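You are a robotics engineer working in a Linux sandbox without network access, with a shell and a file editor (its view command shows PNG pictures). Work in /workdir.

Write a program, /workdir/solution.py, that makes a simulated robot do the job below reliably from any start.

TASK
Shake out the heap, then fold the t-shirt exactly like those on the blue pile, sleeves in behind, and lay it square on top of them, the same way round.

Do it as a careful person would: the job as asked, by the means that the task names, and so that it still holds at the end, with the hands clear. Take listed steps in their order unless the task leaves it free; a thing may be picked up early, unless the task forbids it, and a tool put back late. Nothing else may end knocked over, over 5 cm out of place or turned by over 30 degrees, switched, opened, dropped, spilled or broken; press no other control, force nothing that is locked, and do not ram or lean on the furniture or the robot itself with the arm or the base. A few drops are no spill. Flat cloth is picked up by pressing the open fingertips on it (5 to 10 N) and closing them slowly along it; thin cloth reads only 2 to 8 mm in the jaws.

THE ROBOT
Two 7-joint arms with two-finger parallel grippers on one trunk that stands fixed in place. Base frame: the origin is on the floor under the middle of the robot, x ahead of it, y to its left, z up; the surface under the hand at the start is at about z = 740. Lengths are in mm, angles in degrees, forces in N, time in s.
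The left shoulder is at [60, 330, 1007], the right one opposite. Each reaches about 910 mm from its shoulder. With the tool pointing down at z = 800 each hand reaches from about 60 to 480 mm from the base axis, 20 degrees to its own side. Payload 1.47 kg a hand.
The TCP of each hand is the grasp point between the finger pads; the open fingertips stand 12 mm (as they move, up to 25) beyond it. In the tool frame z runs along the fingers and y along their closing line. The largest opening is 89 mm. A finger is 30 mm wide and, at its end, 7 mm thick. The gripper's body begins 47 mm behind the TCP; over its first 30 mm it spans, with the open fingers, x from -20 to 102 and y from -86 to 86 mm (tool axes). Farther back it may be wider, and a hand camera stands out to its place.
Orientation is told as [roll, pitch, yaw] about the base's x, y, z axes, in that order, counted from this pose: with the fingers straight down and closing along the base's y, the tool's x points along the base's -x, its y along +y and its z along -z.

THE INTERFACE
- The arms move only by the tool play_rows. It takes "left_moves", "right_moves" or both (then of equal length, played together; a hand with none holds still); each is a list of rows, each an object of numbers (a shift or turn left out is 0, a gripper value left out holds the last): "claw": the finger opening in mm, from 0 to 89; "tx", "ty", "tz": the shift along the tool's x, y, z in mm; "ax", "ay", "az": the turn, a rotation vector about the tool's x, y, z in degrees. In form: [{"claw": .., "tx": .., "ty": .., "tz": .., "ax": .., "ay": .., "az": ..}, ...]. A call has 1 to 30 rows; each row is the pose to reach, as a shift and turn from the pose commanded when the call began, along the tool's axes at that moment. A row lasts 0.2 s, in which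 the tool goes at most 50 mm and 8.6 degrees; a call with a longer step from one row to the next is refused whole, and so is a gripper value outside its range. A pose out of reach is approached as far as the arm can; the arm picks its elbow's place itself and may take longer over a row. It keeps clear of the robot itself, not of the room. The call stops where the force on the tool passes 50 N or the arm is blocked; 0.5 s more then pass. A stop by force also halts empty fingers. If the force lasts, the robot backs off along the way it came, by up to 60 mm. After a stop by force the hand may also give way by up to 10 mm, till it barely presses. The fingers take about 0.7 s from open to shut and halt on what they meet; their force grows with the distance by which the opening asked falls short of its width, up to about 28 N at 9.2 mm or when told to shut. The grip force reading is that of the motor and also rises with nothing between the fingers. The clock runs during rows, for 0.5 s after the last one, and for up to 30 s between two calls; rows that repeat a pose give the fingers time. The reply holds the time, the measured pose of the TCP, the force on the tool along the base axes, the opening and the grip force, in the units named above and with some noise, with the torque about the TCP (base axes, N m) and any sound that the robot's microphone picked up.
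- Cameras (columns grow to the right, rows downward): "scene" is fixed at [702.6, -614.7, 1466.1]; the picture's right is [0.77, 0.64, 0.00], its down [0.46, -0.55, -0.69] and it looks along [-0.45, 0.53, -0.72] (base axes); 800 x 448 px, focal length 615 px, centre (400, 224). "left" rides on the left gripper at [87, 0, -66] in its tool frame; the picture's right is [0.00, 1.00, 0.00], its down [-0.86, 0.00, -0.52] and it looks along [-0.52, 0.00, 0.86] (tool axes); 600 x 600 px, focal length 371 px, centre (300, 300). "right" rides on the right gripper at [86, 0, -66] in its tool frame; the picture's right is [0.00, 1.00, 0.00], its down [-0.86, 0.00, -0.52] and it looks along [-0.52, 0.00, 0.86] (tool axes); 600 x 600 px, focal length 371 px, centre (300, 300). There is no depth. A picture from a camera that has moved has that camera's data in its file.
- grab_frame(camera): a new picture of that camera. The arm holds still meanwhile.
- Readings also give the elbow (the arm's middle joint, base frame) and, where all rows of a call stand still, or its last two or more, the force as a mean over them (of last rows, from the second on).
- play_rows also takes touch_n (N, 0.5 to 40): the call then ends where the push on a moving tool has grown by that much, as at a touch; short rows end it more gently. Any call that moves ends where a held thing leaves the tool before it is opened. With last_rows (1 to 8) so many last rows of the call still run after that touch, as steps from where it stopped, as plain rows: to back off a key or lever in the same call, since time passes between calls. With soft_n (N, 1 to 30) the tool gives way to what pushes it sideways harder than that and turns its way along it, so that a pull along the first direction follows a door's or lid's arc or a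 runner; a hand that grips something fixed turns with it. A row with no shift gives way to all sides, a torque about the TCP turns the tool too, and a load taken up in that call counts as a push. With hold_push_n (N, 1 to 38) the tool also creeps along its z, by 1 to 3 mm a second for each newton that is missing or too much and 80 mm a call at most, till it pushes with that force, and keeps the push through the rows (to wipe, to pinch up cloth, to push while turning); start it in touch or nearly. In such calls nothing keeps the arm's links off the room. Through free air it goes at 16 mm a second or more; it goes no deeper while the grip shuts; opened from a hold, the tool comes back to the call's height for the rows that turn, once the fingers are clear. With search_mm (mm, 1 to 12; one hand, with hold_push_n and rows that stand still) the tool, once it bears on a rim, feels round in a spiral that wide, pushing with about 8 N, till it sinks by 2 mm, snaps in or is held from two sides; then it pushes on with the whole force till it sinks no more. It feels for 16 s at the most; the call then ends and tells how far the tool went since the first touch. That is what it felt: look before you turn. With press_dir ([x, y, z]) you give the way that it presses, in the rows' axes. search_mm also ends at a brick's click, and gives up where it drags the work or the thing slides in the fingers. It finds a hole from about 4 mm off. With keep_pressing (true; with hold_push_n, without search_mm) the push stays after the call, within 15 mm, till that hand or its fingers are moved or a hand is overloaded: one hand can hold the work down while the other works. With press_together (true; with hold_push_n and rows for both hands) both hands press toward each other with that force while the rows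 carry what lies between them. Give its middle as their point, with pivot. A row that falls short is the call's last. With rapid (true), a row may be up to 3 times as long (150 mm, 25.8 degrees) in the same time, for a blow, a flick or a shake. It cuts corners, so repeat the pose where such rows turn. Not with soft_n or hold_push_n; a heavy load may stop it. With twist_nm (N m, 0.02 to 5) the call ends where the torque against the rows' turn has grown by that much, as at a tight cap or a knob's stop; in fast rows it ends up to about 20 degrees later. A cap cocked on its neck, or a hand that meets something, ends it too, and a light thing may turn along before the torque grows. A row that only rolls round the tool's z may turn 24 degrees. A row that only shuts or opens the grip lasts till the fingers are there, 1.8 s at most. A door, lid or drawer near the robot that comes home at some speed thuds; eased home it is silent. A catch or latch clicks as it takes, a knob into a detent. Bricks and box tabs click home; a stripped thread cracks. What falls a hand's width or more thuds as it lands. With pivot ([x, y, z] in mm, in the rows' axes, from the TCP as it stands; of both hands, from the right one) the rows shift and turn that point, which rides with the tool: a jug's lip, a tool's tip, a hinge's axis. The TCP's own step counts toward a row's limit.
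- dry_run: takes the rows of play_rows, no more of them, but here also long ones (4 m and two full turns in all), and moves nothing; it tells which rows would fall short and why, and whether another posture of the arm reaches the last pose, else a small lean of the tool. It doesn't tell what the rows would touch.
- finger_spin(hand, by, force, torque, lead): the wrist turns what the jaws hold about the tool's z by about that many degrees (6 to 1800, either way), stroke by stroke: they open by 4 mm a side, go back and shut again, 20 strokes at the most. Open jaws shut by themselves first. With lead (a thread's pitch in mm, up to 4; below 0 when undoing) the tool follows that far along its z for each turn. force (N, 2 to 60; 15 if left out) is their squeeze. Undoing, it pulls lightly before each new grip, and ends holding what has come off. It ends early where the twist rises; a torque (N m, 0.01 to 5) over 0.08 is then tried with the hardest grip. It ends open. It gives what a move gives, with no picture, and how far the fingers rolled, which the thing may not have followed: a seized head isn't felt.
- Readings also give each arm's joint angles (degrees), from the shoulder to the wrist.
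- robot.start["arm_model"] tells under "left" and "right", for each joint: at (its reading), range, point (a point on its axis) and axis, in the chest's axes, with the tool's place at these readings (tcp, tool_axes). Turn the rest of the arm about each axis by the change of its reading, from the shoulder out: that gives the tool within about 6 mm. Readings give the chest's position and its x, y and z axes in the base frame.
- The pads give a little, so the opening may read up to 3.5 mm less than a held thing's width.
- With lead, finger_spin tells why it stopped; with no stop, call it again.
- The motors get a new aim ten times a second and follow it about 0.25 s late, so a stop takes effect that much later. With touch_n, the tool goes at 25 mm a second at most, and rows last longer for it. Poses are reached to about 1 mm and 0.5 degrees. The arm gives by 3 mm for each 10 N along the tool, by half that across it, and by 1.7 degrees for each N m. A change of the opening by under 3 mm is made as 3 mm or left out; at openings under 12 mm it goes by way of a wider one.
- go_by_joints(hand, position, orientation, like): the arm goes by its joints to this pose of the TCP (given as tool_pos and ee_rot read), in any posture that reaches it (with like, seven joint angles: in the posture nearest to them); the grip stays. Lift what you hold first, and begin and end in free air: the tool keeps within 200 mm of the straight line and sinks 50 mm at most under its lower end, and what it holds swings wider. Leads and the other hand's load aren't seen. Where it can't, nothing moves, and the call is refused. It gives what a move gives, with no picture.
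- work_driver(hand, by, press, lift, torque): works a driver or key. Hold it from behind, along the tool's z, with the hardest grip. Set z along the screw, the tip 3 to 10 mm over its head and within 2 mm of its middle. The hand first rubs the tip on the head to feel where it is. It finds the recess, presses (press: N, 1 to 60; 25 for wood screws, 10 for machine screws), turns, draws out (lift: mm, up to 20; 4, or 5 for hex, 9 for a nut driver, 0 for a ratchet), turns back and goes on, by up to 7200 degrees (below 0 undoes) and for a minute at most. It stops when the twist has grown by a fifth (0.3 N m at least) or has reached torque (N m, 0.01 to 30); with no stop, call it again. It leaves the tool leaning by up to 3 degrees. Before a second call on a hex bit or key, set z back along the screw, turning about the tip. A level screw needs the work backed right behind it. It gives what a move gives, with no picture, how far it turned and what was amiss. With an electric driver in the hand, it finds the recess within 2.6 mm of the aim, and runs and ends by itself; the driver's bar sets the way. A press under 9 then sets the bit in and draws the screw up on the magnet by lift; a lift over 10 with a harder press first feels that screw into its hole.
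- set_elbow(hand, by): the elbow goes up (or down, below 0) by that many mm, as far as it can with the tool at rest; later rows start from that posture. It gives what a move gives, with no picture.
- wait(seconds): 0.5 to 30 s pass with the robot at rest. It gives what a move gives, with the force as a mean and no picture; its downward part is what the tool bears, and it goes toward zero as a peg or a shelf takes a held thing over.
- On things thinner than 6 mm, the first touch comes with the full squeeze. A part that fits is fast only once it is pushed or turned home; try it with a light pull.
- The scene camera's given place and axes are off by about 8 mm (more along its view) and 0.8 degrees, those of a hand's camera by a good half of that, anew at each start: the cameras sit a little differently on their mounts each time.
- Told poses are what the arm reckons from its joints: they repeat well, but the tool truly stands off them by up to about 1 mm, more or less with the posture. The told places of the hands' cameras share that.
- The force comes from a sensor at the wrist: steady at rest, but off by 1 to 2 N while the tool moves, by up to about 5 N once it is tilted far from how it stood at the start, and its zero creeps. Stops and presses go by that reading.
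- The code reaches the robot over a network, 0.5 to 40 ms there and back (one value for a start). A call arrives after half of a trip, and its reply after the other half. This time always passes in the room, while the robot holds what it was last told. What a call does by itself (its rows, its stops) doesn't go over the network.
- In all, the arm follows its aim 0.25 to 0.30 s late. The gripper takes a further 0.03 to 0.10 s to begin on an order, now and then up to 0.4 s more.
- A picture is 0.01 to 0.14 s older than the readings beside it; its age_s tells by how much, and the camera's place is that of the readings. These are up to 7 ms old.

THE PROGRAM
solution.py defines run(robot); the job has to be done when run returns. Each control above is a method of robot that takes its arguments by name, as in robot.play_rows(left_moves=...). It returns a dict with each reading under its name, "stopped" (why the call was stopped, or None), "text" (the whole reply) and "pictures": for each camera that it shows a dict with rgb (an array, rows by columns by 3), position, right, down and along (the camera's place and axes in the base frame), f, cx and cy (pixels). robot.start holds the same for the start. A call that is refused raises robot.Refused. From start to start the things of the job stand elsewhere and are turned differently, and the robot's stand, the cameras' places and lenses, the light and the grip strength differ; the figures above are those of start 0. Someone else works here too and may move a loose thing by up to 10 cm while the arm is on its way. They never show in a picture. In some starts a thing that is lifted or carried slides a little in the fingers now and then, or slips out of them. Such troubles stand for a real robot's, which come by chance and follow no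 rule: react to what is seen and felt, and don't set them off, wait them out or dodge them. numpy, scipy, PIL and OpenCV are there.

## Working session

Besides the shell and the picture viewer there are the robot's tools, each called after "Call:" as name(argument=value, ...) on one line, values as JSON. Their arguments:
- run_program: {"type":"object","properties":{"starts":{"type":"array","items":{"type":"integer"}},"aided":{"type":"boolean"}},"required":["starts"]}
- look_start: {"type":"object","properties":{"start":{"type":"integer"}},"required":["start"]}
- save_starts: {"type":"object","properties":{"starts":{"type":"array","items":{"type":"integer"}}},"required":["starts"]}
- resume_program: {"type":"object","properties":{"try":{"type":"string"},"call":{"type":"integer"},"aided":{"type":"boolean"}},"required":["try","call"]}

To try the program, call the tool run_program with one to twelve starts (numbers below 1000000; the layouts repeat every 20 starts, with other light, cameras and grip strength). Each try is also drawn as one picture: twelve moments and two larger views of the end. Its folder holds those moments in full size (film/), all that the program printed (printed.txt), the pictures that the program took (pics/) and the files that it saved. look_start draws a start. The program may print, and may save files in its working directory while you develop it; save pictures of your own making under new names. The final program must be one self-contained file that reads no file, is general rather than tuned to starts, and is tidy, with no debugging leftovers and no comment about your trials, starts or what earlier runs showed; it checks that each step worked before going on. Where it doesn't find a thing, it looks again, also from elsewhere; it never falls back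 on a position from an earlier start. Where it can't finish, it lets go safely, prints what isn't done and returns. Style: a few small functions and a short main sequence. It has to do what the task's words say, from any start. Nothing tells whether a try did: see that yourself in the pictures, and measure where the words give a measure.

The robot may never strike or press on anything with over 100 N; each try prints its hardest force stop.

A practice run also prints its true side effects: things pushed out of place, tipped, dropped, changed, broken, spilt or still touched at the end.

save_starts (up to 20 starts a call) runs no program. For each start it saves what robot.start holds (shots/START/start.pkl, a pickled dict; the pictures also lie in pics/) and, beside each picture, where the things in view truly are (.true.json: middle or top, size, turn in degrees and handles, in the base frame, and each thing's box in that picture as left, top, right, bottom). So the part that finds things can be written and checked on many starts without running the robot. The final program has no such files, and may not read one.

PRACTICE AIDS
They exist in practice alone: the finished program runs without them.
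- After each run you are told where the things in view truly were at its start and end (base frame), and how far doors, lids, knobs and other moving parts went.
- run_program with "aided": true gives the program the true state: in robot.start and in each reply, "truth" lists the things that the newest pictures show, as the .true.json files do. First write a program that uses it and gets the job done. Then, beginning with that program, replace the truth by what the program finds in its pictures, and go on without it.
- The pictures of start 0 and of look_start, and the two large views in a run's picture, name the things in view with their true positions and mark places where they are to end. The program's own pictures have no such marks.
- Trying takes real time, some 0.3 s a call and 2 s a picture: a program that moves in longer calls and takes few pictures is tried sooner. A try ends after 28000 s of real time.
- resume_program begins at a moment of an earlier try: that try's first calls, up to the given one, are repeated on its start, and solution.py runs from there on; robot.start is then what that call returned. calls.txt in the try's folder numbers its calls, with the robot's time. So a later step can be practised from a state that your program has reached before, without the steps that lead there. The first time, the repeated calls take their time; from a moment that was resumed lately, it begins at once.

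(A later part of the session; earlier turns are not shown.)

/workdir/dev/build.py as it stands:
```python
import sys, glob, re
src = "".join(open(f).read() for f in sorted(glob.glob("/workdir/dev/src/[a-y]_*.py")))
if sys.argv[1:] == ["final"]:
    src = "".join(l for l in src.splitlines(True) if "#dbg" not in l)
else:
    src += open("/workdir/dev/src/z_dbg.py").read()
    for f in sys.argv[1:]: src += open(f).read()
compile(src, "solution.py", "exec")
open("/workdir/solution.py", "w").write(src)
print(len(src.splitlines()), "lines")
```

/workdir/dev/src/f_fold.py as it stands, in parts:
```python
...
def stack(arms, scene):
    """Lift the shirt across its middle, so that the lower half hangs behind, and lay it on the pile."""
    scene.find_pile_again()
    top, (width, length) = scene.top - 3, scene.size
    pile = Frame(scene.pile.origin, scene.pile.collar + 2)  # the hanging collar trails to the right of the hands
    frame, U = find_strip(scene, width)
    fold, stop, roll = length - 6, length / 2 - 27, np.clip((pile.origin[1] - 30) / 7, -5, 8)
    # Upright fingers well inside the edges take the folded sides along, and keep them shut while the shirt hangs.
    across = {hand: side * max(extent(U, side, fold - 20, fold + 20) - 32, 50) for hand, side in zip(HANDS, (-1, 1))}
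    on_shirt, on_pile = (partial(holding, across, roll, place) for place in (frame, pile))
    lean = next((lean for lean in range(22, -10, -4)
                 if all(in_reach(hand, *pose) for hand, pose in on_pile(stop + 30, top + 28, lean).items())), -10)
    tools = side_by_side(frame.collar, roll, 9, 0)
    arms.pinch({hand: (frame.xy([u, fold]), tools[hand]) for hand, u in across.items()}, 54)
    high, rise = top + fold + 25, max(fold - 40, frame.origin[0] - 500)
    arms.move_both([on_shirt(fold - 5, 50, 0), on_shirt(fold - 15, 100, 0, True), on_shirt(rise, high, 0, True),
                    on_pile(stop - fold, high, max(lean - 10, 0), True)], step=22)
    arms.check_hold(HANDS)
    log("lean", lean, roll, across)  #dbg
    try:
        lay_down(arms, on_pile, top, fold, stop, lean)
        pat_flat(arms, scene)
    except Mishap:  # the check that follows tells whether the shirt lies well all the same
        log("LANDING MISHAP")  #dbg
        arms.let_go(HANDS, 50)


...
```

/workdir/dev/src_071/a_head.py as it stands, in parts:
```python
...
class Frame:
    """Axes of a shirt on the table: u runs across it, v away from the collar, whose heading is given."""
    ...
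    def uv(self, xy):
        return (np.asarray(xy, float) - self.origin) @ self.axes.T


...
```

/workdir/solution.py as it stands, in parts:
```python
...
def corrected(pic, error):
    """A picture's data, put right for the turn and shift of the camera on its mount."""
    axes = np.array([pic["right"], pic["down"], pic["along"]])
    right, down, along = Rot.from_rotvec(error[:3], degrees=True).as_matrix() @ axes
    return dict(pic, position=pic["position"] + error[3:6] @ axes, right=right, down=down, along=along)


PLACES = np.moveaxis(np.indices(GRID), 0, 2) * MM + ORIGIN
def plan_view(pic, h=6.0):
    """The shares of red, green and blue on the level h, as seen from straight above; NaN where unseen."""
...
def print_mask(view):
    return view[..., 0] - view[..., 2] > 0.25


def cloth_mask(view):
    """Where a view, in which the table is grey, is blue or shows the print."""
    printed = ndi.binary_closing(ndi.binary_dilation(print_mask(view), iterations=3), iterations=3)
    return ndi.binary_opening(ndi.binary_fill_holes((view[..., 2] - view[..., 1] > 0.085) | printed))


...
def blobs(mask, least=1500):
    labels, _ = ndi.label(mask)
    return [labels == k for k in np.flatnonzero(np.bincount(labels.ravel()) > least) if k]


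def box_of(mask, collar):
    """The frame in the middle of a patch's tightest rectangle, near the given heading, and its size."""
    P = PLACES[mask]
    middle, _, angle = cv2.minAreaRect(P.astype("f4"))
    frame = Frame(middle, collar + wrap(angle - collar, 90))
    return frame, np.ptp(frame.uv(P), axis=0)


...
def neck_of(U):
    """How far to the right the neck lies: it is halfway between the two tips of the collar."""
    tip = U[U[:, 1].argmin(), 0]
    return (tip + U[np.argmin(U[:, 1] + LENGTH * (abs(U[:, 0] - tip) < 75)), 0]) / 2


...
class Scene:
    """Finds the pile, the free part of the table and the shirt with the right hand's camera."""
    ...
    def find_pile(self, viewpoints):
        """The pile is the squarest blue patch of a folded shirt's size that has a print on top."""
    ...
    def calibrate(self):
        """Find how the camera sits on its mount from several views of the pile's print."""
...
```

View /tmp/m.png

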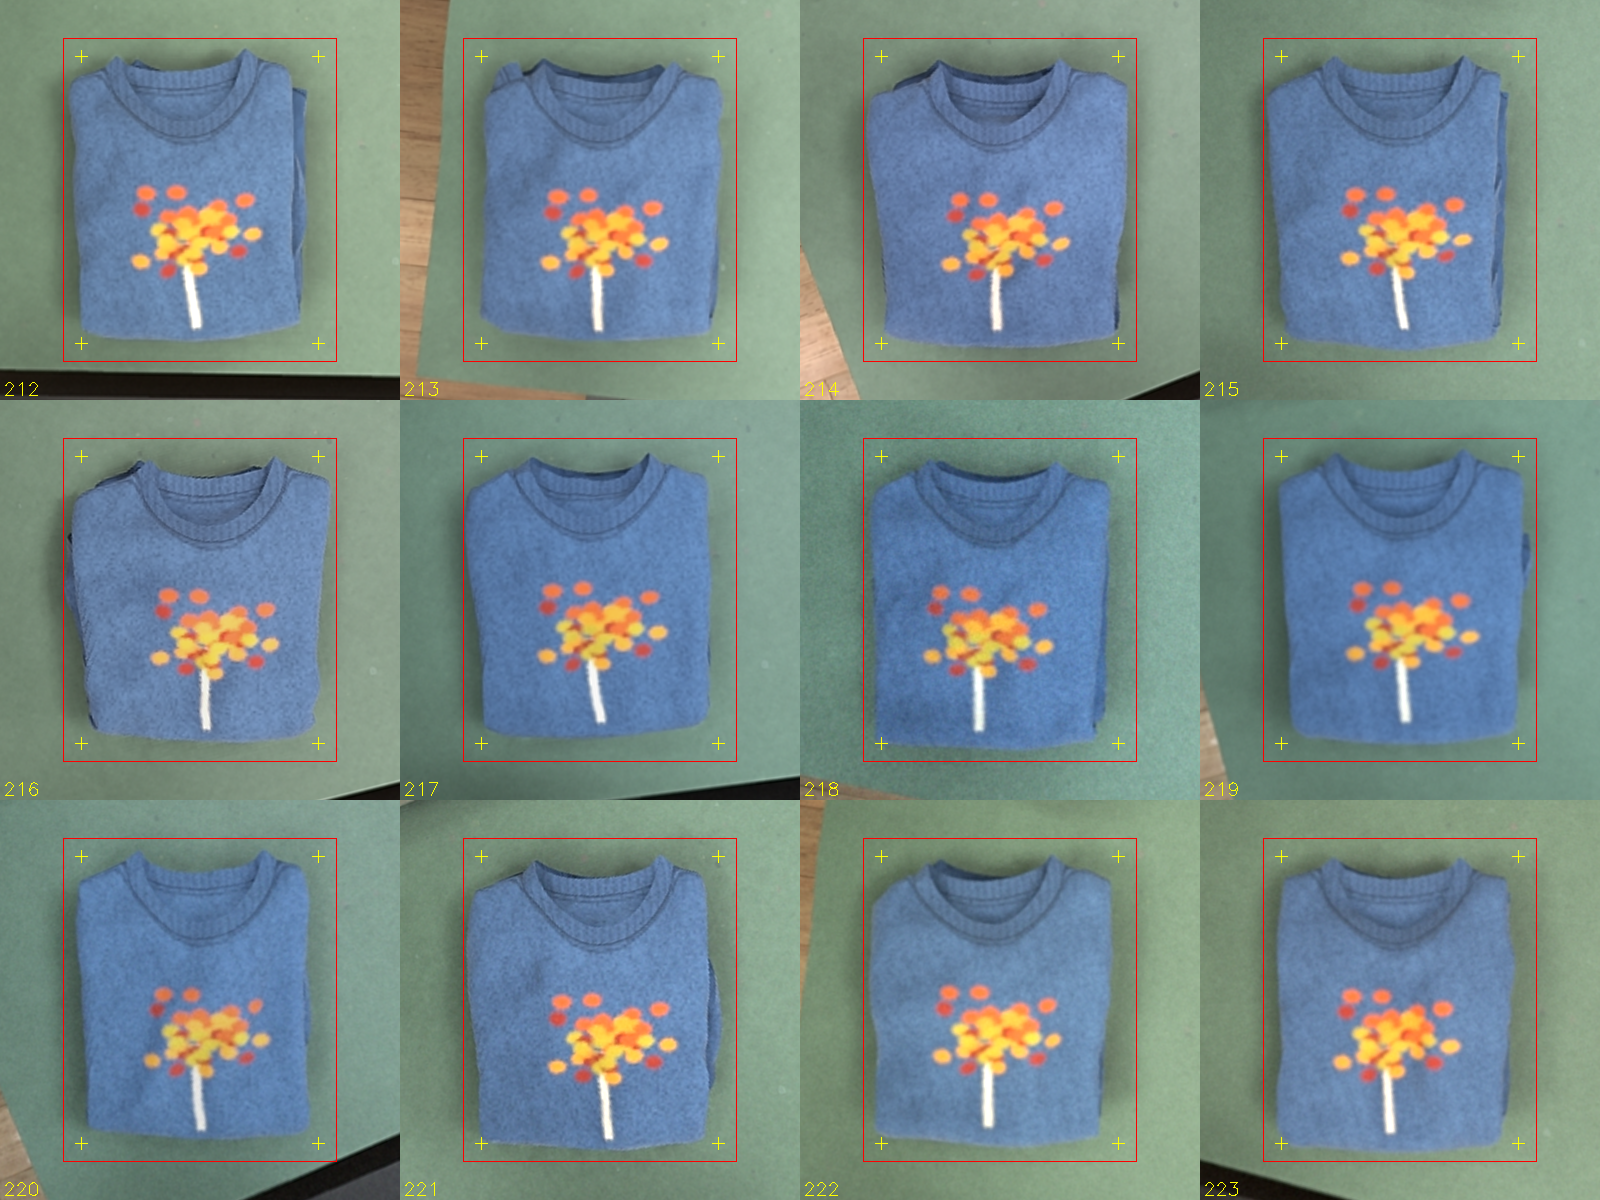

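```bash
cd /workdir; for s in 212 223 216; do echo $s; ls runs/071_start$s/pics | tr '\n' ' '; echo; done; python3 - <<'EOF'
import re,numpy as np,glob
log=lambda *a:None
exec(open('/workdir/dev/src/a_head.py').read()+open('/workdir/dev/src/b_see.py').read())
PILES={0:(370,54,-113),1:(422,51,-109),2:(400,73,-82),3:(371,-23,-75),4:(431,165,-104),5:(437,121,-76),6:(350,76,-83),7:(379,36,-61),8:(347,98,-89),9:(392,62,-63),10:(406,41,-70),11:(481,62,-77),12:(345,48,-89),13:(468,146,-84),14:(397,115,-111),15:(398,49,-83),16:(392,6,-104),17:(372,12,-97),18:(430,110,-78),19:(436,58,-105)}
D={212:[[419,85,787],[416,28,785],[389,51,789],[371,66,789],[449,65,783]],213:[[564,232,790],[540,95,795],[500,149,787],[480,182,786],[561,147,784]],214:[[495,177,791],[433,49,789],[428,71,791],[429,104,786],[481,76,784]],215:[[461,103,784],[448,13,783],[445,1,791],[429,46,790],[500,62,783]],216:[[482,93,745],[450,-45,793],[421,2,785],[418,29,793],[486,-26,783]],217:[[473,67,790],[420,-12,801],[397,8,795],[389,51,795],[465,4,785]],218:[[496,180,785],[491,95,785],[457,138,788],[441,146,795],[521,133,785]],219:[[534,94,788],[478,-18,785],[463,7,796],[442,60,793],[537,31,783]],220:[[486,70,787],[432,-15,786],[392,25,791],[401,43,792],[463,13,783]],221:[[498,74,798],[456,6,794],[444,39,788],[450,54,787],[516,20,783]],222:[[460,124,790],[469,38,788],[441,67,784],[413,116,789],[493,94,786]],223:[[414,32,791],[429,-62,794],[416,-40,792],[381,22,795],[465,6,783]]}
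for s,C in D.items():
    x,y,a=PILES[s%20]; f=Frame((x,y),a+90); print(s,f.uv(np.array(C)[:,:2]).round().astype(int).tolist())
EOF
```

```text
212
000_left.json 000_left.png 000_right.json 000_right.png 000_scene.json 000_scene.png 005_right.json 005_right.png 013_right.json 013_right.png 016_right.json 016_right.png 018_right.json 018_right.png 021_right.json 021_right.png 024_right.json 024_right.png 027_right.json 027_right.png 030_right.json 030_right.png 046_right.json 046_right.png 064_right.json 064_right.png 087_right.json 087_right.png 113_right.json 113_right.png 138_right.json 138_right.png 162_right.json 162_right.png 183_right.json 183_right.png 206_right.json 206_right.png 228_right.json 228_right.png 231_right.json 231_right.png 251_right.json 251_right.png 270_right.json 270_right.png 273_right.json 273_right.png 293_right.json 293_right.png 309_right.json 309_right.png 323_right.json 323_right.png 344_right.json 344_right.png 364_right.json 364_right.png 385_right.json 385_right.png 406_right.json 406_right.png 427_right.json 427_right.png 446_right.json 446_right.png 467_right.json 467_right.png 489_right.json 489_right.png 492_right.json 492_right.png 511_right.json 511_right.png 529_right.json 529_right.png 532_right.json 532_right.png 551_right.json 551_right.png 567_right.json 567_right.png 580_right.json 580_right.png 599_right.json 599_right.png 619_right.json 619_right.png 640_right.json 640_right.png 659_right.json 659_right.png 680_right.json 680_right.png 700_right.json 700_right.png 703_right.json 703_right.png 722_right.json 722_right.png 740_right.json 740_right.png 743_right.json 743_right.png 762_right.json 762_right.png 
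223
000_left.json 000_left.png 000_right.json 000_right.png 000_scene.json 000_scene.png 005_right.json 005_right.png 013_right.json 013_right.png 015_right.json 015_right.png 018_right.json 018_right.png 020_right.json 020_right.png 024_right.json 024_right.png 026_right.json 026_right.png 030_right.json 030_right.png 046_right.json 046_right.png 071_right.json 071_right.png 095_right.json 095_right.png 120_right.json 120_right.png 143_right.json 143_right.png 167_right.json 167_right.png 190_right.json 190_right.png 194_right.json 194_right.png 212_right.json 212_right.png 231_right.json 231_right.png 234_right.json 234_right.png 256_right.json 256_right.png 272_right.json 272_right.png 286_right.json 286_right.png 307_right.json 307_right.png 326_right.json 326_right.png 348_right.json 348_right.png 370_right.json 370_right.png 391_right.json 391_right.png 411_right.json 411_right.png 432_right.json 432_right.png 454_right.json 454_right.png 457_right.json 457_right.png 475_right.json 475_right.png 493_right.json 493_right.png 496_right.json 496_right.png 516_right.json 516_right.png 
216
000_left.json 000_left.png 000_right.json 000_right.png 000_scene.json 000_scene.png 005_right.json 005_right.png 013_right.json 013_right.png 015_right.json 015_right.png 018_right.json 018_right.png 020_right.json 020_right.png 024_right.json 024_right.png 026_right.json 026_right.png 030_right.json 030_right.png 048_right.json 048_right.png 074_right.json 074_right.png 098_right.json 098_right.png 123_right.json 123_right.png 148_right.json 148_right.png 172_right.json 172_right.png 194_right.json 194_right.png 217_right.json 217_right.png 239_right.json 239_right.png 242_right.json 242_right.png 261_right.json 261_right.png 280_right.json 280_right.png 283_right.json 283_right.png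 303_right.json 303_right.png 
212 [[-36, -75], [21, -71], [-2, -44], [-18, -26], [-15, -104]]
213 [[-75, -104], [58, -66], [0, -32], [-35, -16], [9, -93]]
214 [[-93, -69], [49, -57], [30, -45], [-1, -34], [6, -92]]
215 [[-46, -69], [42, -45], [53, -41], [7, -30], [0, -103]]
216 [[-106, -66], [35, -69], [-3, -29], [-29, -20], [8, -99]]
217 [[-67, -94], [18, -51], [1, -25], [-41, -12], [-3, -93]]
218 [[-55, -79], [27, -57], [-22, -32], [-33, -18], [-4, -94]]
219 [[-60, -85], [63, -60], [42, -39], [-3, -5], [0, -105]]
220 [[-60, -101], [39, -84], [18, -32], [-2, -33], [1, -102]]
221 [[-46, -64], [31, -47], [4, -25], [-12, -25], [-1, -99]]
222 [[-42, -67], [44, -63], [12, -40], [-41, -19], [-8, -95]]
223 [[-42, -56], [53, -46], [28, -39], [-41, -21], [-4, -98]]
```

View /workdir/runs/071_start216/film.png

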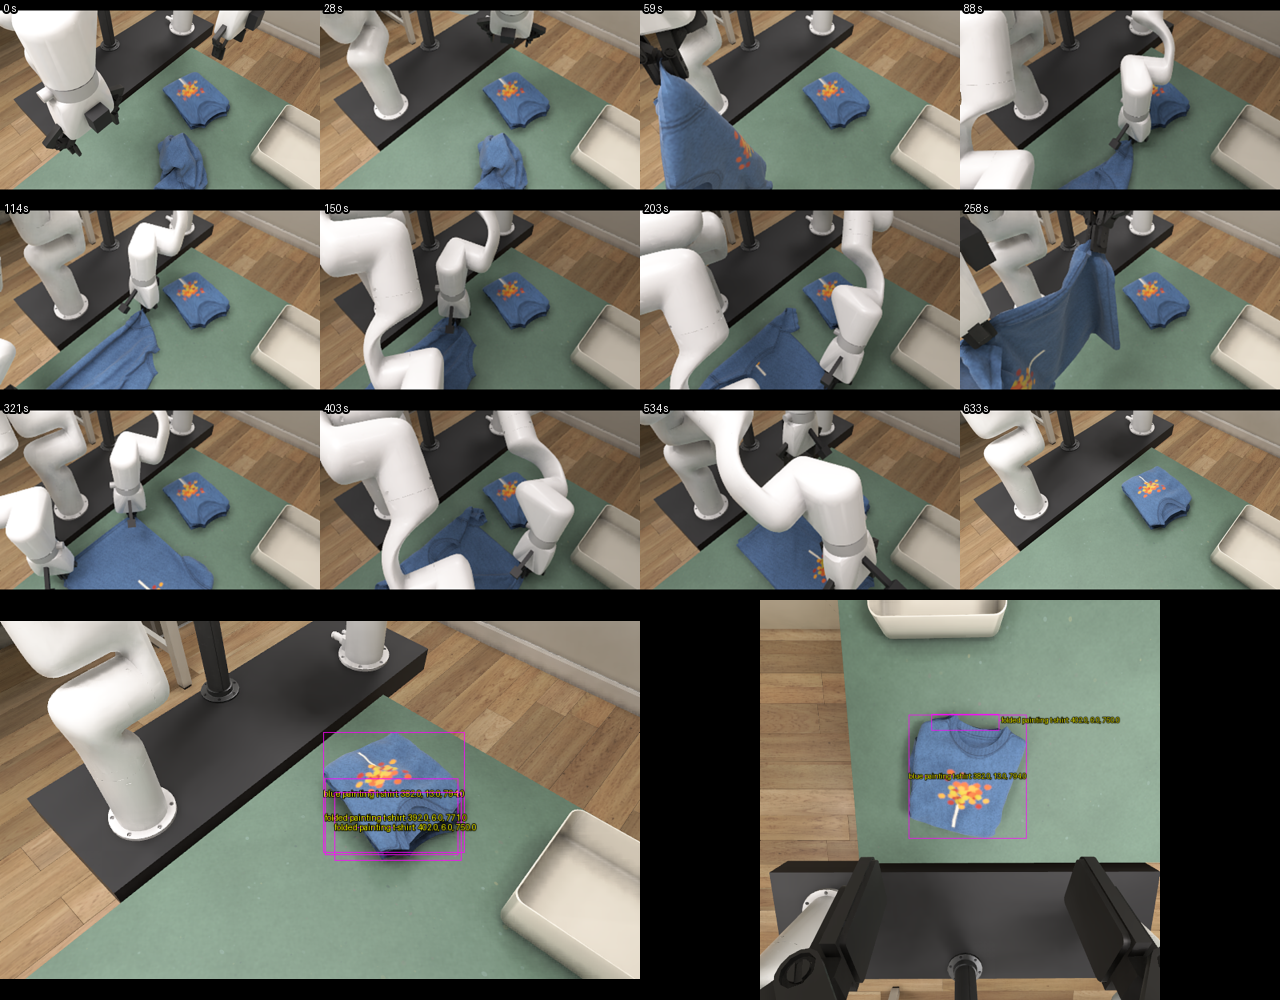

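```bash
cd /workdir; python3 - <<'EOF'
import cv2,numpy as np
L=[('212',273),('212',293),('212',532),('212',551),('223',234),('223',256),('216',283),('216',303),('213',None)]
T=[]
for s,n in L[:-1]:
    im=cv2.imread(f'runs/071_start{s}/pics/{n:03d}_right.png')
    im=cv2.resize(im[80:400,130:450] if n in(293,551,256,303) else im[20:380,120:480],(400,400),interpolation=cv2.INTER_CUBIC); cv2.putText(im,f'{s} {n}',(3,20),0,0.7,(0,255,255),2); T.append(im)
cv2.imwrite('/tmp/p.png',np.vstack([np.hstack(T[:4]),np.hstack(T[4:])]))
EOF
```

```text
(no output)
```

View /tmp/p.png

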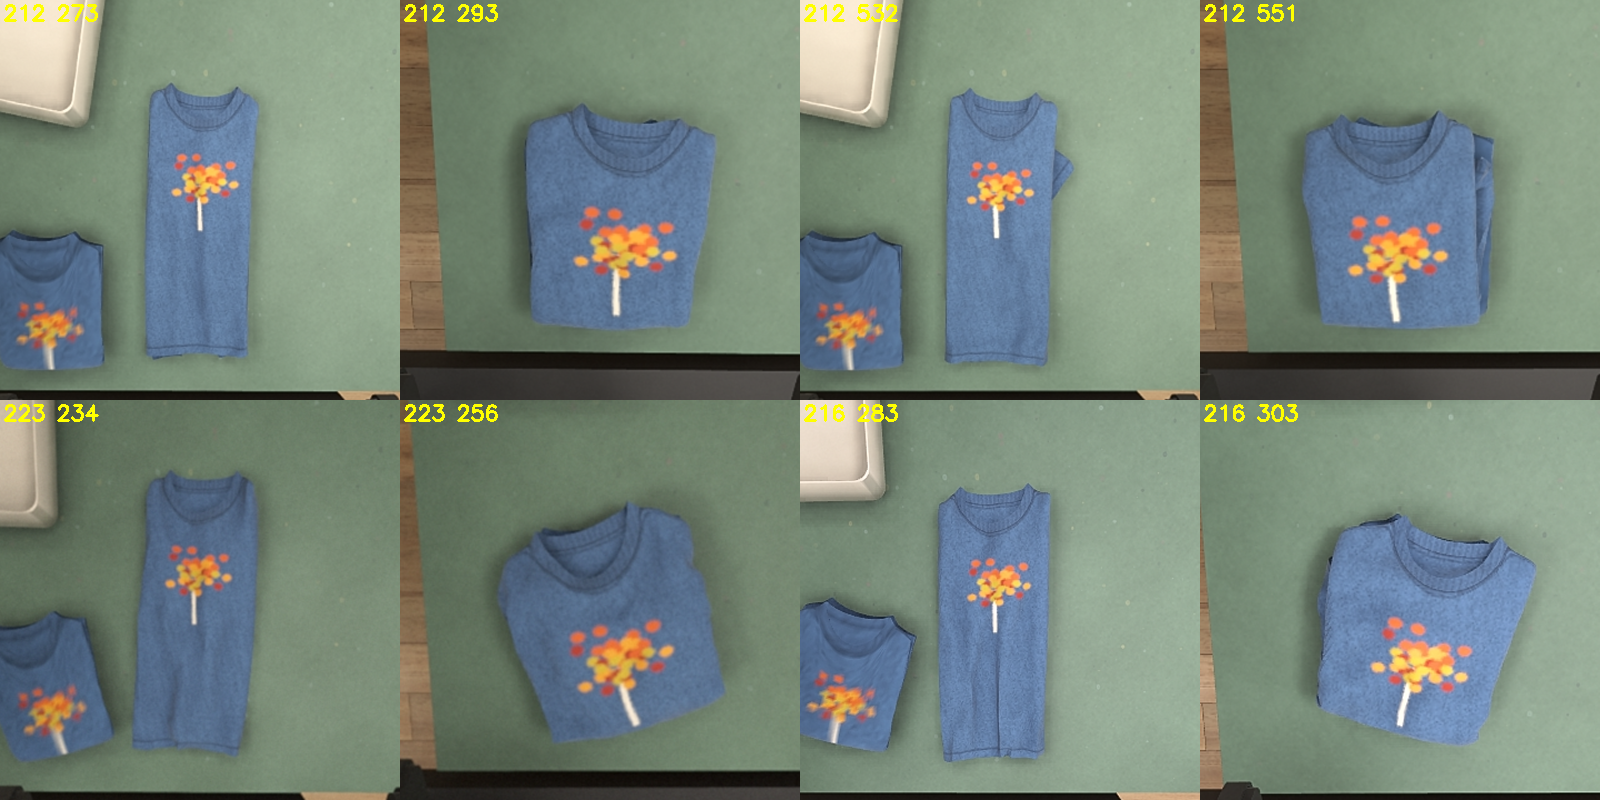

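```bash
cd /workdir; for r in 057 064 065 066; do grep -h "fold, stop" dev/src_$r/f_fold.py; done; for r in 061 062 063 064 065 066; do for d in runs/${r}_start*; do [ -f $d/log.txt ] && grep -h RESULT $d/log.txt | grep -o "'own': \[\[[^]]*\], \[[^]]*\]" | sed "s|^|$d $(grep -o 'length + [0-9]*' $d/solution.py | head -1) |"; done; done
cat > dev/chk.py <<'EOF'
import sys,glob,json
log=lambda *a:None
exec(open('/workdir/solution.py').read())
def load(f):
    p={k:np.array(v) for k,v in json.load(open(f[:-3]+'json')).items()}; p['rgb']=cv2.imread(f)[...,::-1].astype('f4'); return p
class A:
    def park(s,*a): pass
for d in sorted(sum((glob.glob(f'/workdir/runs/{r}_start*') for r in sys.argv[1:]),[])):
    F=sorted(glob.glob(d+'/pics/*_right.png'))[1:]
    sc=Scene.__new__(Scene); sc.arms=A(); sc.error=np.zeros(6); sc.top=41.; sc.colour=3*np.nanmedian(plan_view(load(F[0]))[60:280],axis=(0,1))
    Q=[]
    def look(*a,**k):
        p=corrected(load(Q.pop(0)),sc.error); return dict(p,rgb=p['rgb']/sc.colour)
    sc.look=look
    Q[:]=F[:5]; sc.find_pile([0]); sc.calibrate()
    for k,f in enumerate(F):
        z=load(f)['position'][2]
        if k>8 and z<1320:
            Q[:]=[F[k-2]]
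            try: sc.find_pile([0])
            except Mishap: print(d,f,'nopile'); continue
            Q[:]=[f]; pic=look(); view=plan_view(pic,sc.top+15)
            whole=max(blobs(cloth_mask(view)),key=lambda p:np.sum(p&sc.pile_mask)); U=sc.pile.uv(PLACES[whole])
            pr=sc.pile.uv(PLACES[print_mask(plan_view(pic,sc.top+26))&whole])
            Q[:]=[F[k-1]]; v=plan_view(look(),8); m=max(blobs(cloth_mask(v)&~ndi.binary_dilation(sc.pile_mask,iterations=12)),key=np.sum); fr,size=box_of(m,0); W=fr.uv(PLACES[m])
            wid=[np.ptp(W[abs(W[:,1]-t)<5,0]) for t in range(-170,190,20)]
            print(d[-12:],f[-13:-10],'beyond',(abs(U)-sc.size/2).max(0).round(),'u',U[:,0].min().round(),U[:,0].max().round(),'neck',round(neck_of(U)),'print',(pr.mean(0)-sc.printed.mean(0)).round(),round(len(pr)/len(sc.printed),2),'| strip',size.round(),'w',round(min(wid)),round(np.median(wid)),round(max(wid)))
EOF
python3 dev/chk.py 071 067
```

```text
    fold, stop = length + V["dv"], length / 2 - V["stop_at"]
    fold, stop = length + V["dv"], length / 2 - V["stop_at"]
    fold, stop = length + 7, length / 2 - 16
runs/061_start60  'own': [[-29.0, -26.0], [44.0, -19.0]
runs/062_start60  'own': [[-30.0, -42.0], [36.0, -13.0]
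runs/063_start60  'own': [[-34.0, -65.0], [46.0, -52.0]
runs/064_start80 length +  'own': [[-38.0, -37.0], [53.0, -14.0]
runs/064_start81 length +  'own': [[-54.0, -64.0], [57.0, -4.0]
runs/064_start82 length +  'own': [[-13.0, -27.0], [19.0, -24.0]
runs/064_start84 length +  'own': [[-48.0, -48.0], [51.0, -12.0]
runs/064_start85 length +  'own': [[-34.0, -18.0], [39.0, -25.0]
runs/064_start86 length +  'own': [[-30.0, -54.0], [26.0, -34.0]
runs/064_start88 length +  'own': [[-37.0, -34.0], [27.0, -40.0]
runs/064_start89 length +  'own': [[-38.0, -24.0], [36.0, -22.0]
runs/064_start94 length +  'own': [[-72.0, -35.0], [45.0, -29.0]
runs/065_start102 length +  'own': [[-48.0, -56.0], [43.0, -29.0]
runs/065_start103 length +  'own': [[-63.0, -38.0], [27.0, -34.0]
runs/065_start108 length +  'own': [[-99.0, -11.0], [59.0, -32.0]
runs/065_start109 length +  'own': [[-48.0, -46.0], [43.0, -15.0]
runs/065_start110 length +  'own': [[-37.0, -42.0], [39.0, -38.0]
runs/065_start111 length +  'own': [[-54.0, -36.0], [83.0, -35.0]
runs/065_start112 length +  'own': [[-46.0, -54.0], [46.0, -30.0]
runs/065_start114 length +  'own': [[-44.0, -50.0], [46.0, -36.0]
runs/065_start115 length +  'own': [[-48.0, -42.0], [39.0, -34.0]
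runs/065_start117 length +  'own': [[-92.0, -20.0], [33.0, -11.0]
runs/065_start117 length +  'own': [[-33.0, -38.0], [14.0, -18.0]
runs/065_start119 length +  'own': [[-37.0, -50.0], [45.0, -22.0]
runs/066_start120 length + 7 'own': [[-48.0, -49.0], [8.0, -19.0]
runs/066_start121 length + 7 'own': [[-63.0, -53.0], [24.0, -57.0]
runs/066_start123 length + 7 'own': [[-54.0, -27.0], [26.0, -13.0]
runs/066_start124 length + 7 'own': [[-45.0, -43.0], [25.0, -38.0]
runs/066_start125 length + 7 'own': [[-44.0, -44.0], [13.0, -23.0]
runs/066_start126 length + 7 'own': [[-49.0, -30.0], [57.0, -47.0]
runs/066_start127 length + 7 'own': [[-46.0, -40.0], [35.0, 1.0]
runs/066_start131 length + 7 'own': [[-49.0, -45.0], [31.0, -33.0]
runs/066_start133 length + 7 'own': [[-66.0, -43.0], [27.0, -47.0]
runs/066_start136 length + 7 'own': [[-53.0, -38.0], [20.0, -18.0]
runs/066_start138 length + 7 'own': [[-49.0, -50.0], [40.0, -39.0]
runs/066_start153 length + 7 'own': [[-31.0, -57.0], [49.0, -44.0]
067_start200 308 beyond [12. 13.] u -107.0 85.0 neck -8 print [-4. -9.] 1.18 | strip [187. 440.] w 164 168 186
067_start201 381 beyond [2. 8.] u -90.0 96.0 neck 18 print [ 12. -15.] 1.13 | strip [171. 437.] w 162 165 170
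067_start202 287 beyond [10. 11.] u -104.0 103.0 neck 7 print [ -1. -11.] 1.12 | strip [180. 435.] w 166 172 178
067_start203 251 beyond [3. 7.] u -96.0 92.0 neck 3 print [ 2. -7.] 1.25 | strip [178. 440.] w 162 172 176
067_start204 529 beyond [11.  6.] u -104.0 96.0 neck -9 print [ -1. -13.] 1.25 | strip [179. 429.] w 164 177 178
067_start205 297 beyond [-1.  4.] u -92.0 92.0 neck 6 print [  8. -10.] 1.14 | strip [173. 437.] w 160 168 170
067_start206 312 beyond [15.  6.] u -108.0 87.0 neck -10 print [-12. -22.] 1.17 | strip [181. 435.] w 164 169 178
067_start207 368 beyond [ 8. 10.] u -101.0 94.0 neck -15 print [-6. -6.] 1.26 | strip [174. 442.] w 160 170 172
067_start208 306 beyond [15.  7.] u -107.0 93.0 neck 7 print [-8. -6.] 1.19 | strip [190. 440.] w 168 183 188
067_start209 251 beyond [8. 7.] u -101.0 98.0 neck -3 print [  3. -22.] 1.16 | strip [174. 436.] w 166 170 172
067_start210 485 beyond [11.  8.] u -92.0 105.0 neck 17 print [ 2. -5.] 1.22 | strip [181. 442.] w 160 170 180
067_start211 297 beyond [10.  8.] u -103.0 92.0 neck -4 print [  0. -13.] 0.94 | strip [170. 434.] w 160 166 170
071_start212 293 beyond [15.  5.] u -85.0 107.0 neck 22 print [ 12. -16.] 1.11 | strip [173. 431.] w 162 166 172
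071_start212 551 beyond [15. -1.] u -108.0 88.0 neck -17 print [-17. -11.] 1.08 | strip [197. 433.] w 164 169 196
071_start212 762 beyond [7. 3.] u -100.0 88.0 neck -12 print [ -5. -12.] 1.09 | strip [189. 435.] w 157 169 189
071_start213 291 beyond [ 7. -1.] u -90.0 100.0 neck 7 print [ 2. -9.] 1.02 | strip [184. 440.] w 162 176 180
071_start214 294 beyond [12.  3.] u -107.0 103.0 neck -1 print [ 0. -9.] 0.95 | strip [184. 438.] w 167 179 183
071_start215 301 beyond [8. 6.] u -101.0 91.0 neck 0 print [  3. -10.] 1.07 | strip [182. 435.] w 166 167 182
071_start216 303 beyond [12. -1.] u -106.0 102.0 neck 7 print [ 9. -9.] 1.06 | strip [176. 436.] w 170 172 176
071_start217 256 beyond [11. -0.] u -104.0 92.0 neck -4 print [ -1. -13.] 1.07 | strip [179. 437.] w 168 172 176
071_start218 289 beyond [7. 2.] u -100.0 92.0 neck -3 print [-11. -12.] 1.09 | strip [187. 437.] w 167 169 186
071_start219 256 beyond [12.  5.] u -96.0 106.0 neck -1 print [  4. -17.] 1.05 | strip [177. 436.] w 166 174 176
071_start220 337 beyond [4. 0.] u -98.0 90.0 neck 0 print [ 2. -8.] 1.01 | strip [179. 439.] w 166 173 178
071_start221 316 beyond [9. 5.] u -104.0 102.0 neck 1 print [ 9. -7.] 1.08 | strip [188. 440.] w 168 172 186
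071_start222 296 beyond [10.  2.] u -103.0 91.0 neck -3 print [ -5. -13.] 1.06 | strip [194. 440.] w 162 179 192
071_start223 256 beyond [16.  5.] u -110.0 101.0 neck -2 print [-8. -2.] 1.14 | strip [189. 444.] w 171 187 187
071_start223 516 beyond [3. 5.] u -95.0 97.0 neck 0 print [ -4. -11.] 1.03 | strip [189. 438.] w 171 178 187
```

```bash
cd /workdir; sed -i 's|length - 6, length / 2 - 27,|length + 5, length / 2 - 21,|' dev/src/f_fold.py; python3 dev/build.py final; diff dev/final_071.py solution.py; cp solution.py dev/final_072.py; rm -rf dev/src_072; cp -r dev/src dev/src_072
```

```text
763 lines
703c703
<     fold, stop, roll = length - 6, length / 2 - 27, np.clip((pile.origin[1] - 30) / 7, -5, 8)
---
>     fold, stop, roll = length + 5, length / 2 - 21, np.clip((pile.origin[1] - 30) / 7, -5, 8)
```

Call:
run_program(starts=[224,225,226,227,228,229,230,231,232,233,234,236])

```text
start 224: the program ran to its end; ended at 723 s after 306 calls; force stops 0; side effects: none; picture: runs/072_start224/film.png
truly, at the start (base frame, mm): blue painting t-shirt middle [515.0, -137.0, 775.0], its own corners (two of the hem, then the upper outer ends) [[522.0, -93.0, 741.0], [542.0, -143.0, 742.0], [525.0, -253.0, 741.0], [457.0, -97.0, 741.0]], the middle of its top edge [514.0, -167.0, 796.0], 18% lying open; folded painting t-shirt middle [431.0, 165.0, 771.0], turned -104.0 degrees; folded painting t-shirt middle [441.0, 164.0, 750.0], turned -107.0 degrees
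truly, at the end (base frame, mm): blue painting t-shirt middle [416.0, 166.0, 794.0], its own corners (two of the hem, then the upper outer ends) [[487.0, 224.0, 787.0], [469.0, 108.0, 788.0], [464.0, 146.0, 789.0], [447.0, 161.0, 787.0]], the middle of its top edge [530.0, 130.0, 783.0], 31% lying open; folded painting t-shirt middle [431.0, 165.0, 771.0], turned -104.0 degrees; folded painting t-shirt middle [441.0, 164.0, 750.0], turned -107.0 degrees

start 225: the program ran to its end; ended at 1580 s after 628 calls; force stops 0; side effects: none; picture: runs/072_start225/film.png
truly, at the start (base frame, mm): blue painting t-shirt middle [515.0, -187.0, 775.0], its own corners (two of the hem, then the upper outer ends) [[522.0, -143.0, 741.0], [542.0, -193.0, 742.0], [525.0, -302.0, 741.0], [457.0, -147.0, 741.0]], the middle of its top edge [514.0, -217.0, 796.0], 18% lying open; folded painting t-shirt middle [437.0, 121.0, 771.0], turned -76.0 degrees; folded painting t-shirt middle [447.0, 133.0, 750.0], turned -79.0 degrees
truly, at the end (base frame, mm): blue painting t-shirt middle [420.0, 113.0, 794.0], its own corners (two of the hem, then the upper outer ends) [[474.0, 173.0, 787.0], [473.0, 93.0, 788.0], [470.0, 116.0, 782.0], [470.0, 150.0, 783.0]], the middle of its top edge [542.0, 133.0, 783.0], 31% lying open; folded painting t-shirt middle [437.0, 121.0, 771.0], turned -76.0 degrees; folded painting t-shirt middle [447.0, 133.0, 750.0], turned -79.0 degrees
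Starting over: the shirt does not lie square on the pile

start 226: the program ran to its end; ended at 2476 s after 1001 calls; force stops 0; side effects: none; picture: runs/072_start226/film.png
truly, at the start (base frame, mm): blue painting t-shirt middle [515.0, -263.0, 775.0], its own corners (two of the hem, then the upper outer ends) [[508.0, -307.0, 741.0], [488.0, -257.0, 742.0], [505.0, -147.0, 741.0], [573.0, -303.0, 741.0]], the middle of its top edge [516.0, -233.0, 796.0], 18% lying open; folded painting t-shirt middle [351.0, 76.0, 771.0], turned -83.0 degrees; folded painting t-shirt middle [362.0, 85.0, 750.0], turned -86.0 degrees; washing basket middle [807.0, 49.0, 782.0], turned 90.0 degrees
truly, at the end (base frame, mm): blue painting t-shirt middle [338.0, 69.0, 796.0], its own corners (two of the hem, then the upper outer ends) [[387.0, 122.0, 786.0], [400.0, 52.0, 783.0], [394.0, 67.0, 787.0], [382.0, 118.0, 791.0]], the middle of its top edge [458.0, 70.0, 783.0], 29% lying open; folded painting t-shirt middle [350.0, 76.0, 771.0], turned -83.0 degrees; folded painting t-shirt middle [362.0, 85.0, 750.0], turned -86.0 degrees
Starting over: the shirt does not lie square on the pile
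Starting over: the sides did not fold evenly to the width of those on the pile
Starting over: the shirt does not lie square on the pile

start 227: the program ran to its end; ended at 889 s after 355 calls; force stops 0; side effects: none; picture: runs/072_start227/film.png
truly, at the start (base frame, mm): blue painting t-shirt middle [518.0, -241.0, 772.0], its own corners (two of the hem, then the upper outer ends) [[439.0, -245.0, 741.0], [511.0, -236.0, 741.0], [568.0, -339.0, 741.0], [463.0, -164.0, 741.0]], the middle of its top edge [602.0, -263.0, 745.0], 20% lying open; folded painting t-shirt middle [379.0, 36.0, 771.0], turned -61.0 degrees; folded painting t-shirt middle [385.0, 41.0, 750.0], turned -64.0 degrees
truly, at the end (base frame, mm): blue painting t-shirt middle [367.0, 30.0, 794.0], its own corners (two of the hem, then the upper outer ends) [[421.0, 86.0, 788.0], [436.0, 21.0, 792.0], [432.0, 50.0, 783.0], [415.0, 70.0, 791.0]], the middle of its top edge [473.0, 85.0, 783.0], 29% lying open; folded painting t-shirt middle [379.0, 36.0, 771.0], turned -61.0 degrees; folded painting t-shirt middle [385.0, 41.0, 750.0], turned -64.0 degrees

start 228: the program ran to its end; ended at 1827 s after 742 calls; force stops 0; side effects: none; picture: runs/072_start228/film.png
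truly, at the start (base frame, mm): blue painting t-shirt middle [512.0, -259.0, 772.0], its own corners (two of the hem, then the upper outer ends) [[591.0, -254.0, 741.0], [519.0, -263.0, 741.0], [463.0, -161.0, 741.0], [567.0, -336.0, 741.0]], the middle of its top edge [428.0, -237.0, 745.0], 21% lying open; folded painting t-shirt middle [347.0, 98.0, 771.0], turned -89.0 degrees; folded painting t-shirt middle [357.0, 102.0, 750.0], turned -91.0 degrees
truly, at the end (base frame, mm): blue painting t-shirt middle [334.0, 105.0, 794.0], its own corners (two of the hem, then the upper outer ends) [[393.0, 182.0, 784.0], [379.0, 43.0, 793.0], [370.0, 87.0, 783.0], [375.0, 104.0, 782.0]], the middle of its top edge [463.0, 102.0, 782.0], 31% lying open; folded painting t-shirt middle [347.0, 98.0, 771.0], turned -89.0 degrees; folded painting t-shirt middle [357.0, 102.0, 750.0], turned -91.0 degrees
Starting over: the shirt does not lie straight for folding

start 229: the program ran to its end; ended at 532 s after 216 calls; force stops 0; side effects: none; picture: runs/072_start229/film.png
truly, at the start (base frame, mm): blue painting t-shirt middle [518.0, -241.0, 772.0], its own corners (two of the hem, then the upper outer ends) [[439.0, -245.0, 741.0], [511.0, -236.0, 741.0], [567.0, -339.0, 741.0], [463.0, -164.0, 741.0]], the middle of its top edge [602.0, -263.0, 745.0], 20% lying open; folded painting t-shirt middle [393.0, 62.0, 771.0], turned -63.0 degrees; folded painting t-shirt middle [399.0, 67.0, 750.0], turned -66.0 degrees
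truly, at the end (base frame, mm): blue painting t-shirt middle [377.0, 63.0, 796.0], its own corners (two of the hem, then the upper outer ends) [[406.0, 149.0, 783.0], [404.0, 66.0, 785.0], [444.0, 62.0, 783.0], [400.0, 77.0, 793.0]], the middle of its top edge [491.0, 119.0, 783.0], 31% lying open; folded painting t-shirt middle [393.0, 62.0, 771.0], turned -63.0 degrees; folded painting t-shirt middle [399.0, 67.0, 750.0], turned -66.0 degrees

start 230: the program ran to its end; ended at 609 s after 248 calls; force stops 0; side effects: none; picture: runs/072_start230/film.png
truly, at the start (base frame, mm): blue painting t-shirt middle [512.0, -259.0, 772.0], its own corners (two of the hem, then the upper outer ends) [[591.0, -255.0, 741.0], [519.0, -264.0, 741.0], [463.0, -161.0, 741.0], [567.0, -336.0, 741.0]], the middle of its top edge [428.0, -237.0, 745.0], 21% lying open; folded painting t-shirt middle [406.0, 41.0, 771.0], turned -70.0 degrees; folded painting t-shirt middle [414.0, 50.0, 750.0], turned -73.0 degrees; washing basket middle [771.0, 63.0, 782.0], turned 68.0 degrees
truly, at the end (base frame, mm): blue painting t-shirt middle [388.0, 33.0, 796.0], its own corners (two of the hem, then the upper outer ends) [[441.0, 107.0, 795.0], [452.0, -7.0, 797.0], [414.0, 39.0, 795.0], [403.0, 61.0, 787.0]], the middle of its top edge [510.0, 62.0, 783.0], 30% lying open; folded painting t-shirt middle [406.0, 41.0, 771.0], turned -70.0 degrees; folded painting t-shirt middle [414.0, 50.0, 750.0], turned -73.0 degrees

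start 231: the program ran to its end; ended at 1584 s after 662 calls; force stops 0; side effects: none; picture: runs/072_start231/film.png
truly, at the start (base frame, mm): blue painting t-shirt middle [512.0, -209.0, 772.0], its own corners (two of the hem, then the upper outer ends) [[591.0, -204.0, 741.0], [519.0, -213.0, 741.0], [463.0, -111.0, 741.0], [567.0, -286.0, 741.0]], the middle of its top edge [428.0, -187.0, 745.0], 21% lying open; folded painting t-shirt middle [481.0, 62.0, 771.0], turned -77.0 degrees; folded painting t-shirt middle [492.0, 74.0, 750.0], turned -80.0 degrees
truly, at the end (base frame, mm): blue painting t-shirt middle [463.0, 59.0, 796.0], its own corners (two of the hem, then the upper outer ends) [[516.0, 122.0, 783.0], [501.0, 9.0, 796.0], [529.0, 44.0, 782.0], [504.0, 62.0, 785.0]], the middle of its top edge [582.0, 81.0, 783.0], 28% lying open; folded painting t-shirt middle [481.0, 62.0, 771.0], turned -77.0 degrees; folded painting t-shirt middle [492.0, 74.0, 750.0], turned -80.0 degrees
Starting over: the sides did not fold evenly to the width of those on the pile

start 232: the program ran to its end; ended at 784 s after 318 calls; force stops 0; side effects: none; picture: runs/072_start232/film.png
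truly, at the start (base frame, mm): blue painting t-shirt middle [515.0, -263.0, 775.0], its own corners (two of the hem, then the upper outer ends) [[508.0, -307.0, 741.0], [488.0, -257.0, 742.0], [505.0, -147.0, 741.0], [573.0, -303.0, 741.0]], the middle of its top edge [516.0, -233.0, 796.0], 18% lying open; folded painting t-shirt middle [345.0, 48.0, 771.0], turned -89.0 degrees; folded painting t-shirt middle [355.0, 52.0, 750.0], turned -91.0 degrees
truly, at the end (base frame, mm): blue painting t-shirt middle [331.0, 50.0, 796.0], its own corners (two of the hem, then the upper outer ends) [[407.0, 124.0, 785.0], [386.0, 35.0, 783.0], [395.0, 20.0, 787.0], [357.0, 47.0, 794.0]], the middle of its top edge [450.0, 43.0, 791.0], 28% lying open; folded painting t-shirt middle [345.0, 48.0, 771.0], turned -89.0 degrees; folded painting t-shirt middle [355.0, 52.0, 750.0], turned -91.0 degrees

start 233: the program ran to its end; ended at 1235 s after 492 calls; force stops 0; side effects: none; picture: runs/072_start233/film.png
truly, at the start (base frame, mm): blue painting t-shirt middle [615.0, -213.0, 775.0], its own corners (two of the hem, then the upper outer ends) [[608.0, -256.0, 741.0], [588.0, -207.0, 742.0], [606.0, -97.0, 741.0], [673.0, -252.0, 741.0]], the middle of its top edge [616.0, -183.0, 796.0], 18% lying open; folded painting t-shirt middle [468.0, 146.0, 771.0], turned -84.0 degrees; folded painting t-shirt middle [480.0, 154.0, 750.0], turned -87.0 degrees
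truly, at the end (base frame, mm): blue painting t-shirt middle [454.0, 141.0, 794.0], its own corners (two of the hem, then the upper outer ends) [[527.0, 196.0, 784.0], [508.0, 102.0, 787.0], [517.0, 102.0, 783.0], [501.0, 140.0, 787.0]], the middle of its top edge [569.0, 159.0, 783.0], 29% lying open; folded painting t-shirt middle [468.0, 146.0, 771.0], turned -84.0 degrees

start 234: the program ran to its end; ended at 605 s after 249 calls; force stops 0; side effects: none; picture: runs/072_start234/film.png
truly, at the start (base frame, mm): blue painting t-shirt middle [515.0, -213.0, 775.0], its own corners (two of the hem, then the upper outer ends) [[508.0, -257.0, 741.0], [488.0, -207.0, 742.0], [505.0, -97.0, 741.0], [573.0, -253.0, 741.0]], the middle of its top edge [516.0, -183.0, 796.0], 18% lying open; folded painting t-shirt middle [397.0, 115.0, 771.0], turned -111.0 degrees; folded painting t-shirt middle [406.0, 118.0, 750.0], turned -114.0 degrees
truly, at the end (base frame, mm): blue painting t-shirt middle [384.0, 124.0, 795.0], its own corners (two of the hem, then the upper outer ends) [[464.0, 155.0, 795.0], [424.0, 81.0, 787.0], [430.0, 97.0, 784.0], [429.0, 131.0, 787.0]], the middle of its top edge [498.0, 77.0, 783.0], 29% lying open; folded painting t-shirt middle [397.0, 115.0, 771.0], turned -111.0 degrees; folded painting t-shirt middle [406.0, 118.0, 750.0], turned -114.0 degrees

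start 236: the program ran to its end; ended at 651 s after 258 calls; force stops 0; side effects: none; picture: runs/072_start236/film.png
truly, at the start (base frame, mm): blue painting t-shirt middle [515.0, -237.0, 775.0], its own corners (two of the hem, then the upper outer ends) [[522.0, -193.0, 741.0], [542.0, -243.0, 742.0], [525.0, -352.0, 741.0], [457.0, -197.0, 741.0]], the middle of its top edge [514.0, -267.0, 796.0], 18% lying open; folded painting t-shirt middle [392.0, 6.0, 771.0], turned -104.0 degrees; folded painting t-shirt middle [402.0, 6.0, 750.0], turned -107.0 degrees
truly, at the end (base frame, mm): blue painting t-shirt middle [377.0, 12.0, 794.0], its own corners (two of the hem, then the upper outer ends) [[462.0, 65.0, 785.0], [438.0, -46.0, 786.0], [398.0, -1.0, 788.0], [399.0, 32.0, 787.0]], the middle of its top edge [494.0, -21.0, 783.0], 29% lying open; folded painting t-shirt middle [392.0, 6.0, 771.0], turned -104.0 degrees; folded painting t-shirt middle [402.0, 6.0, 750.0], turned -107.0 degrees
```

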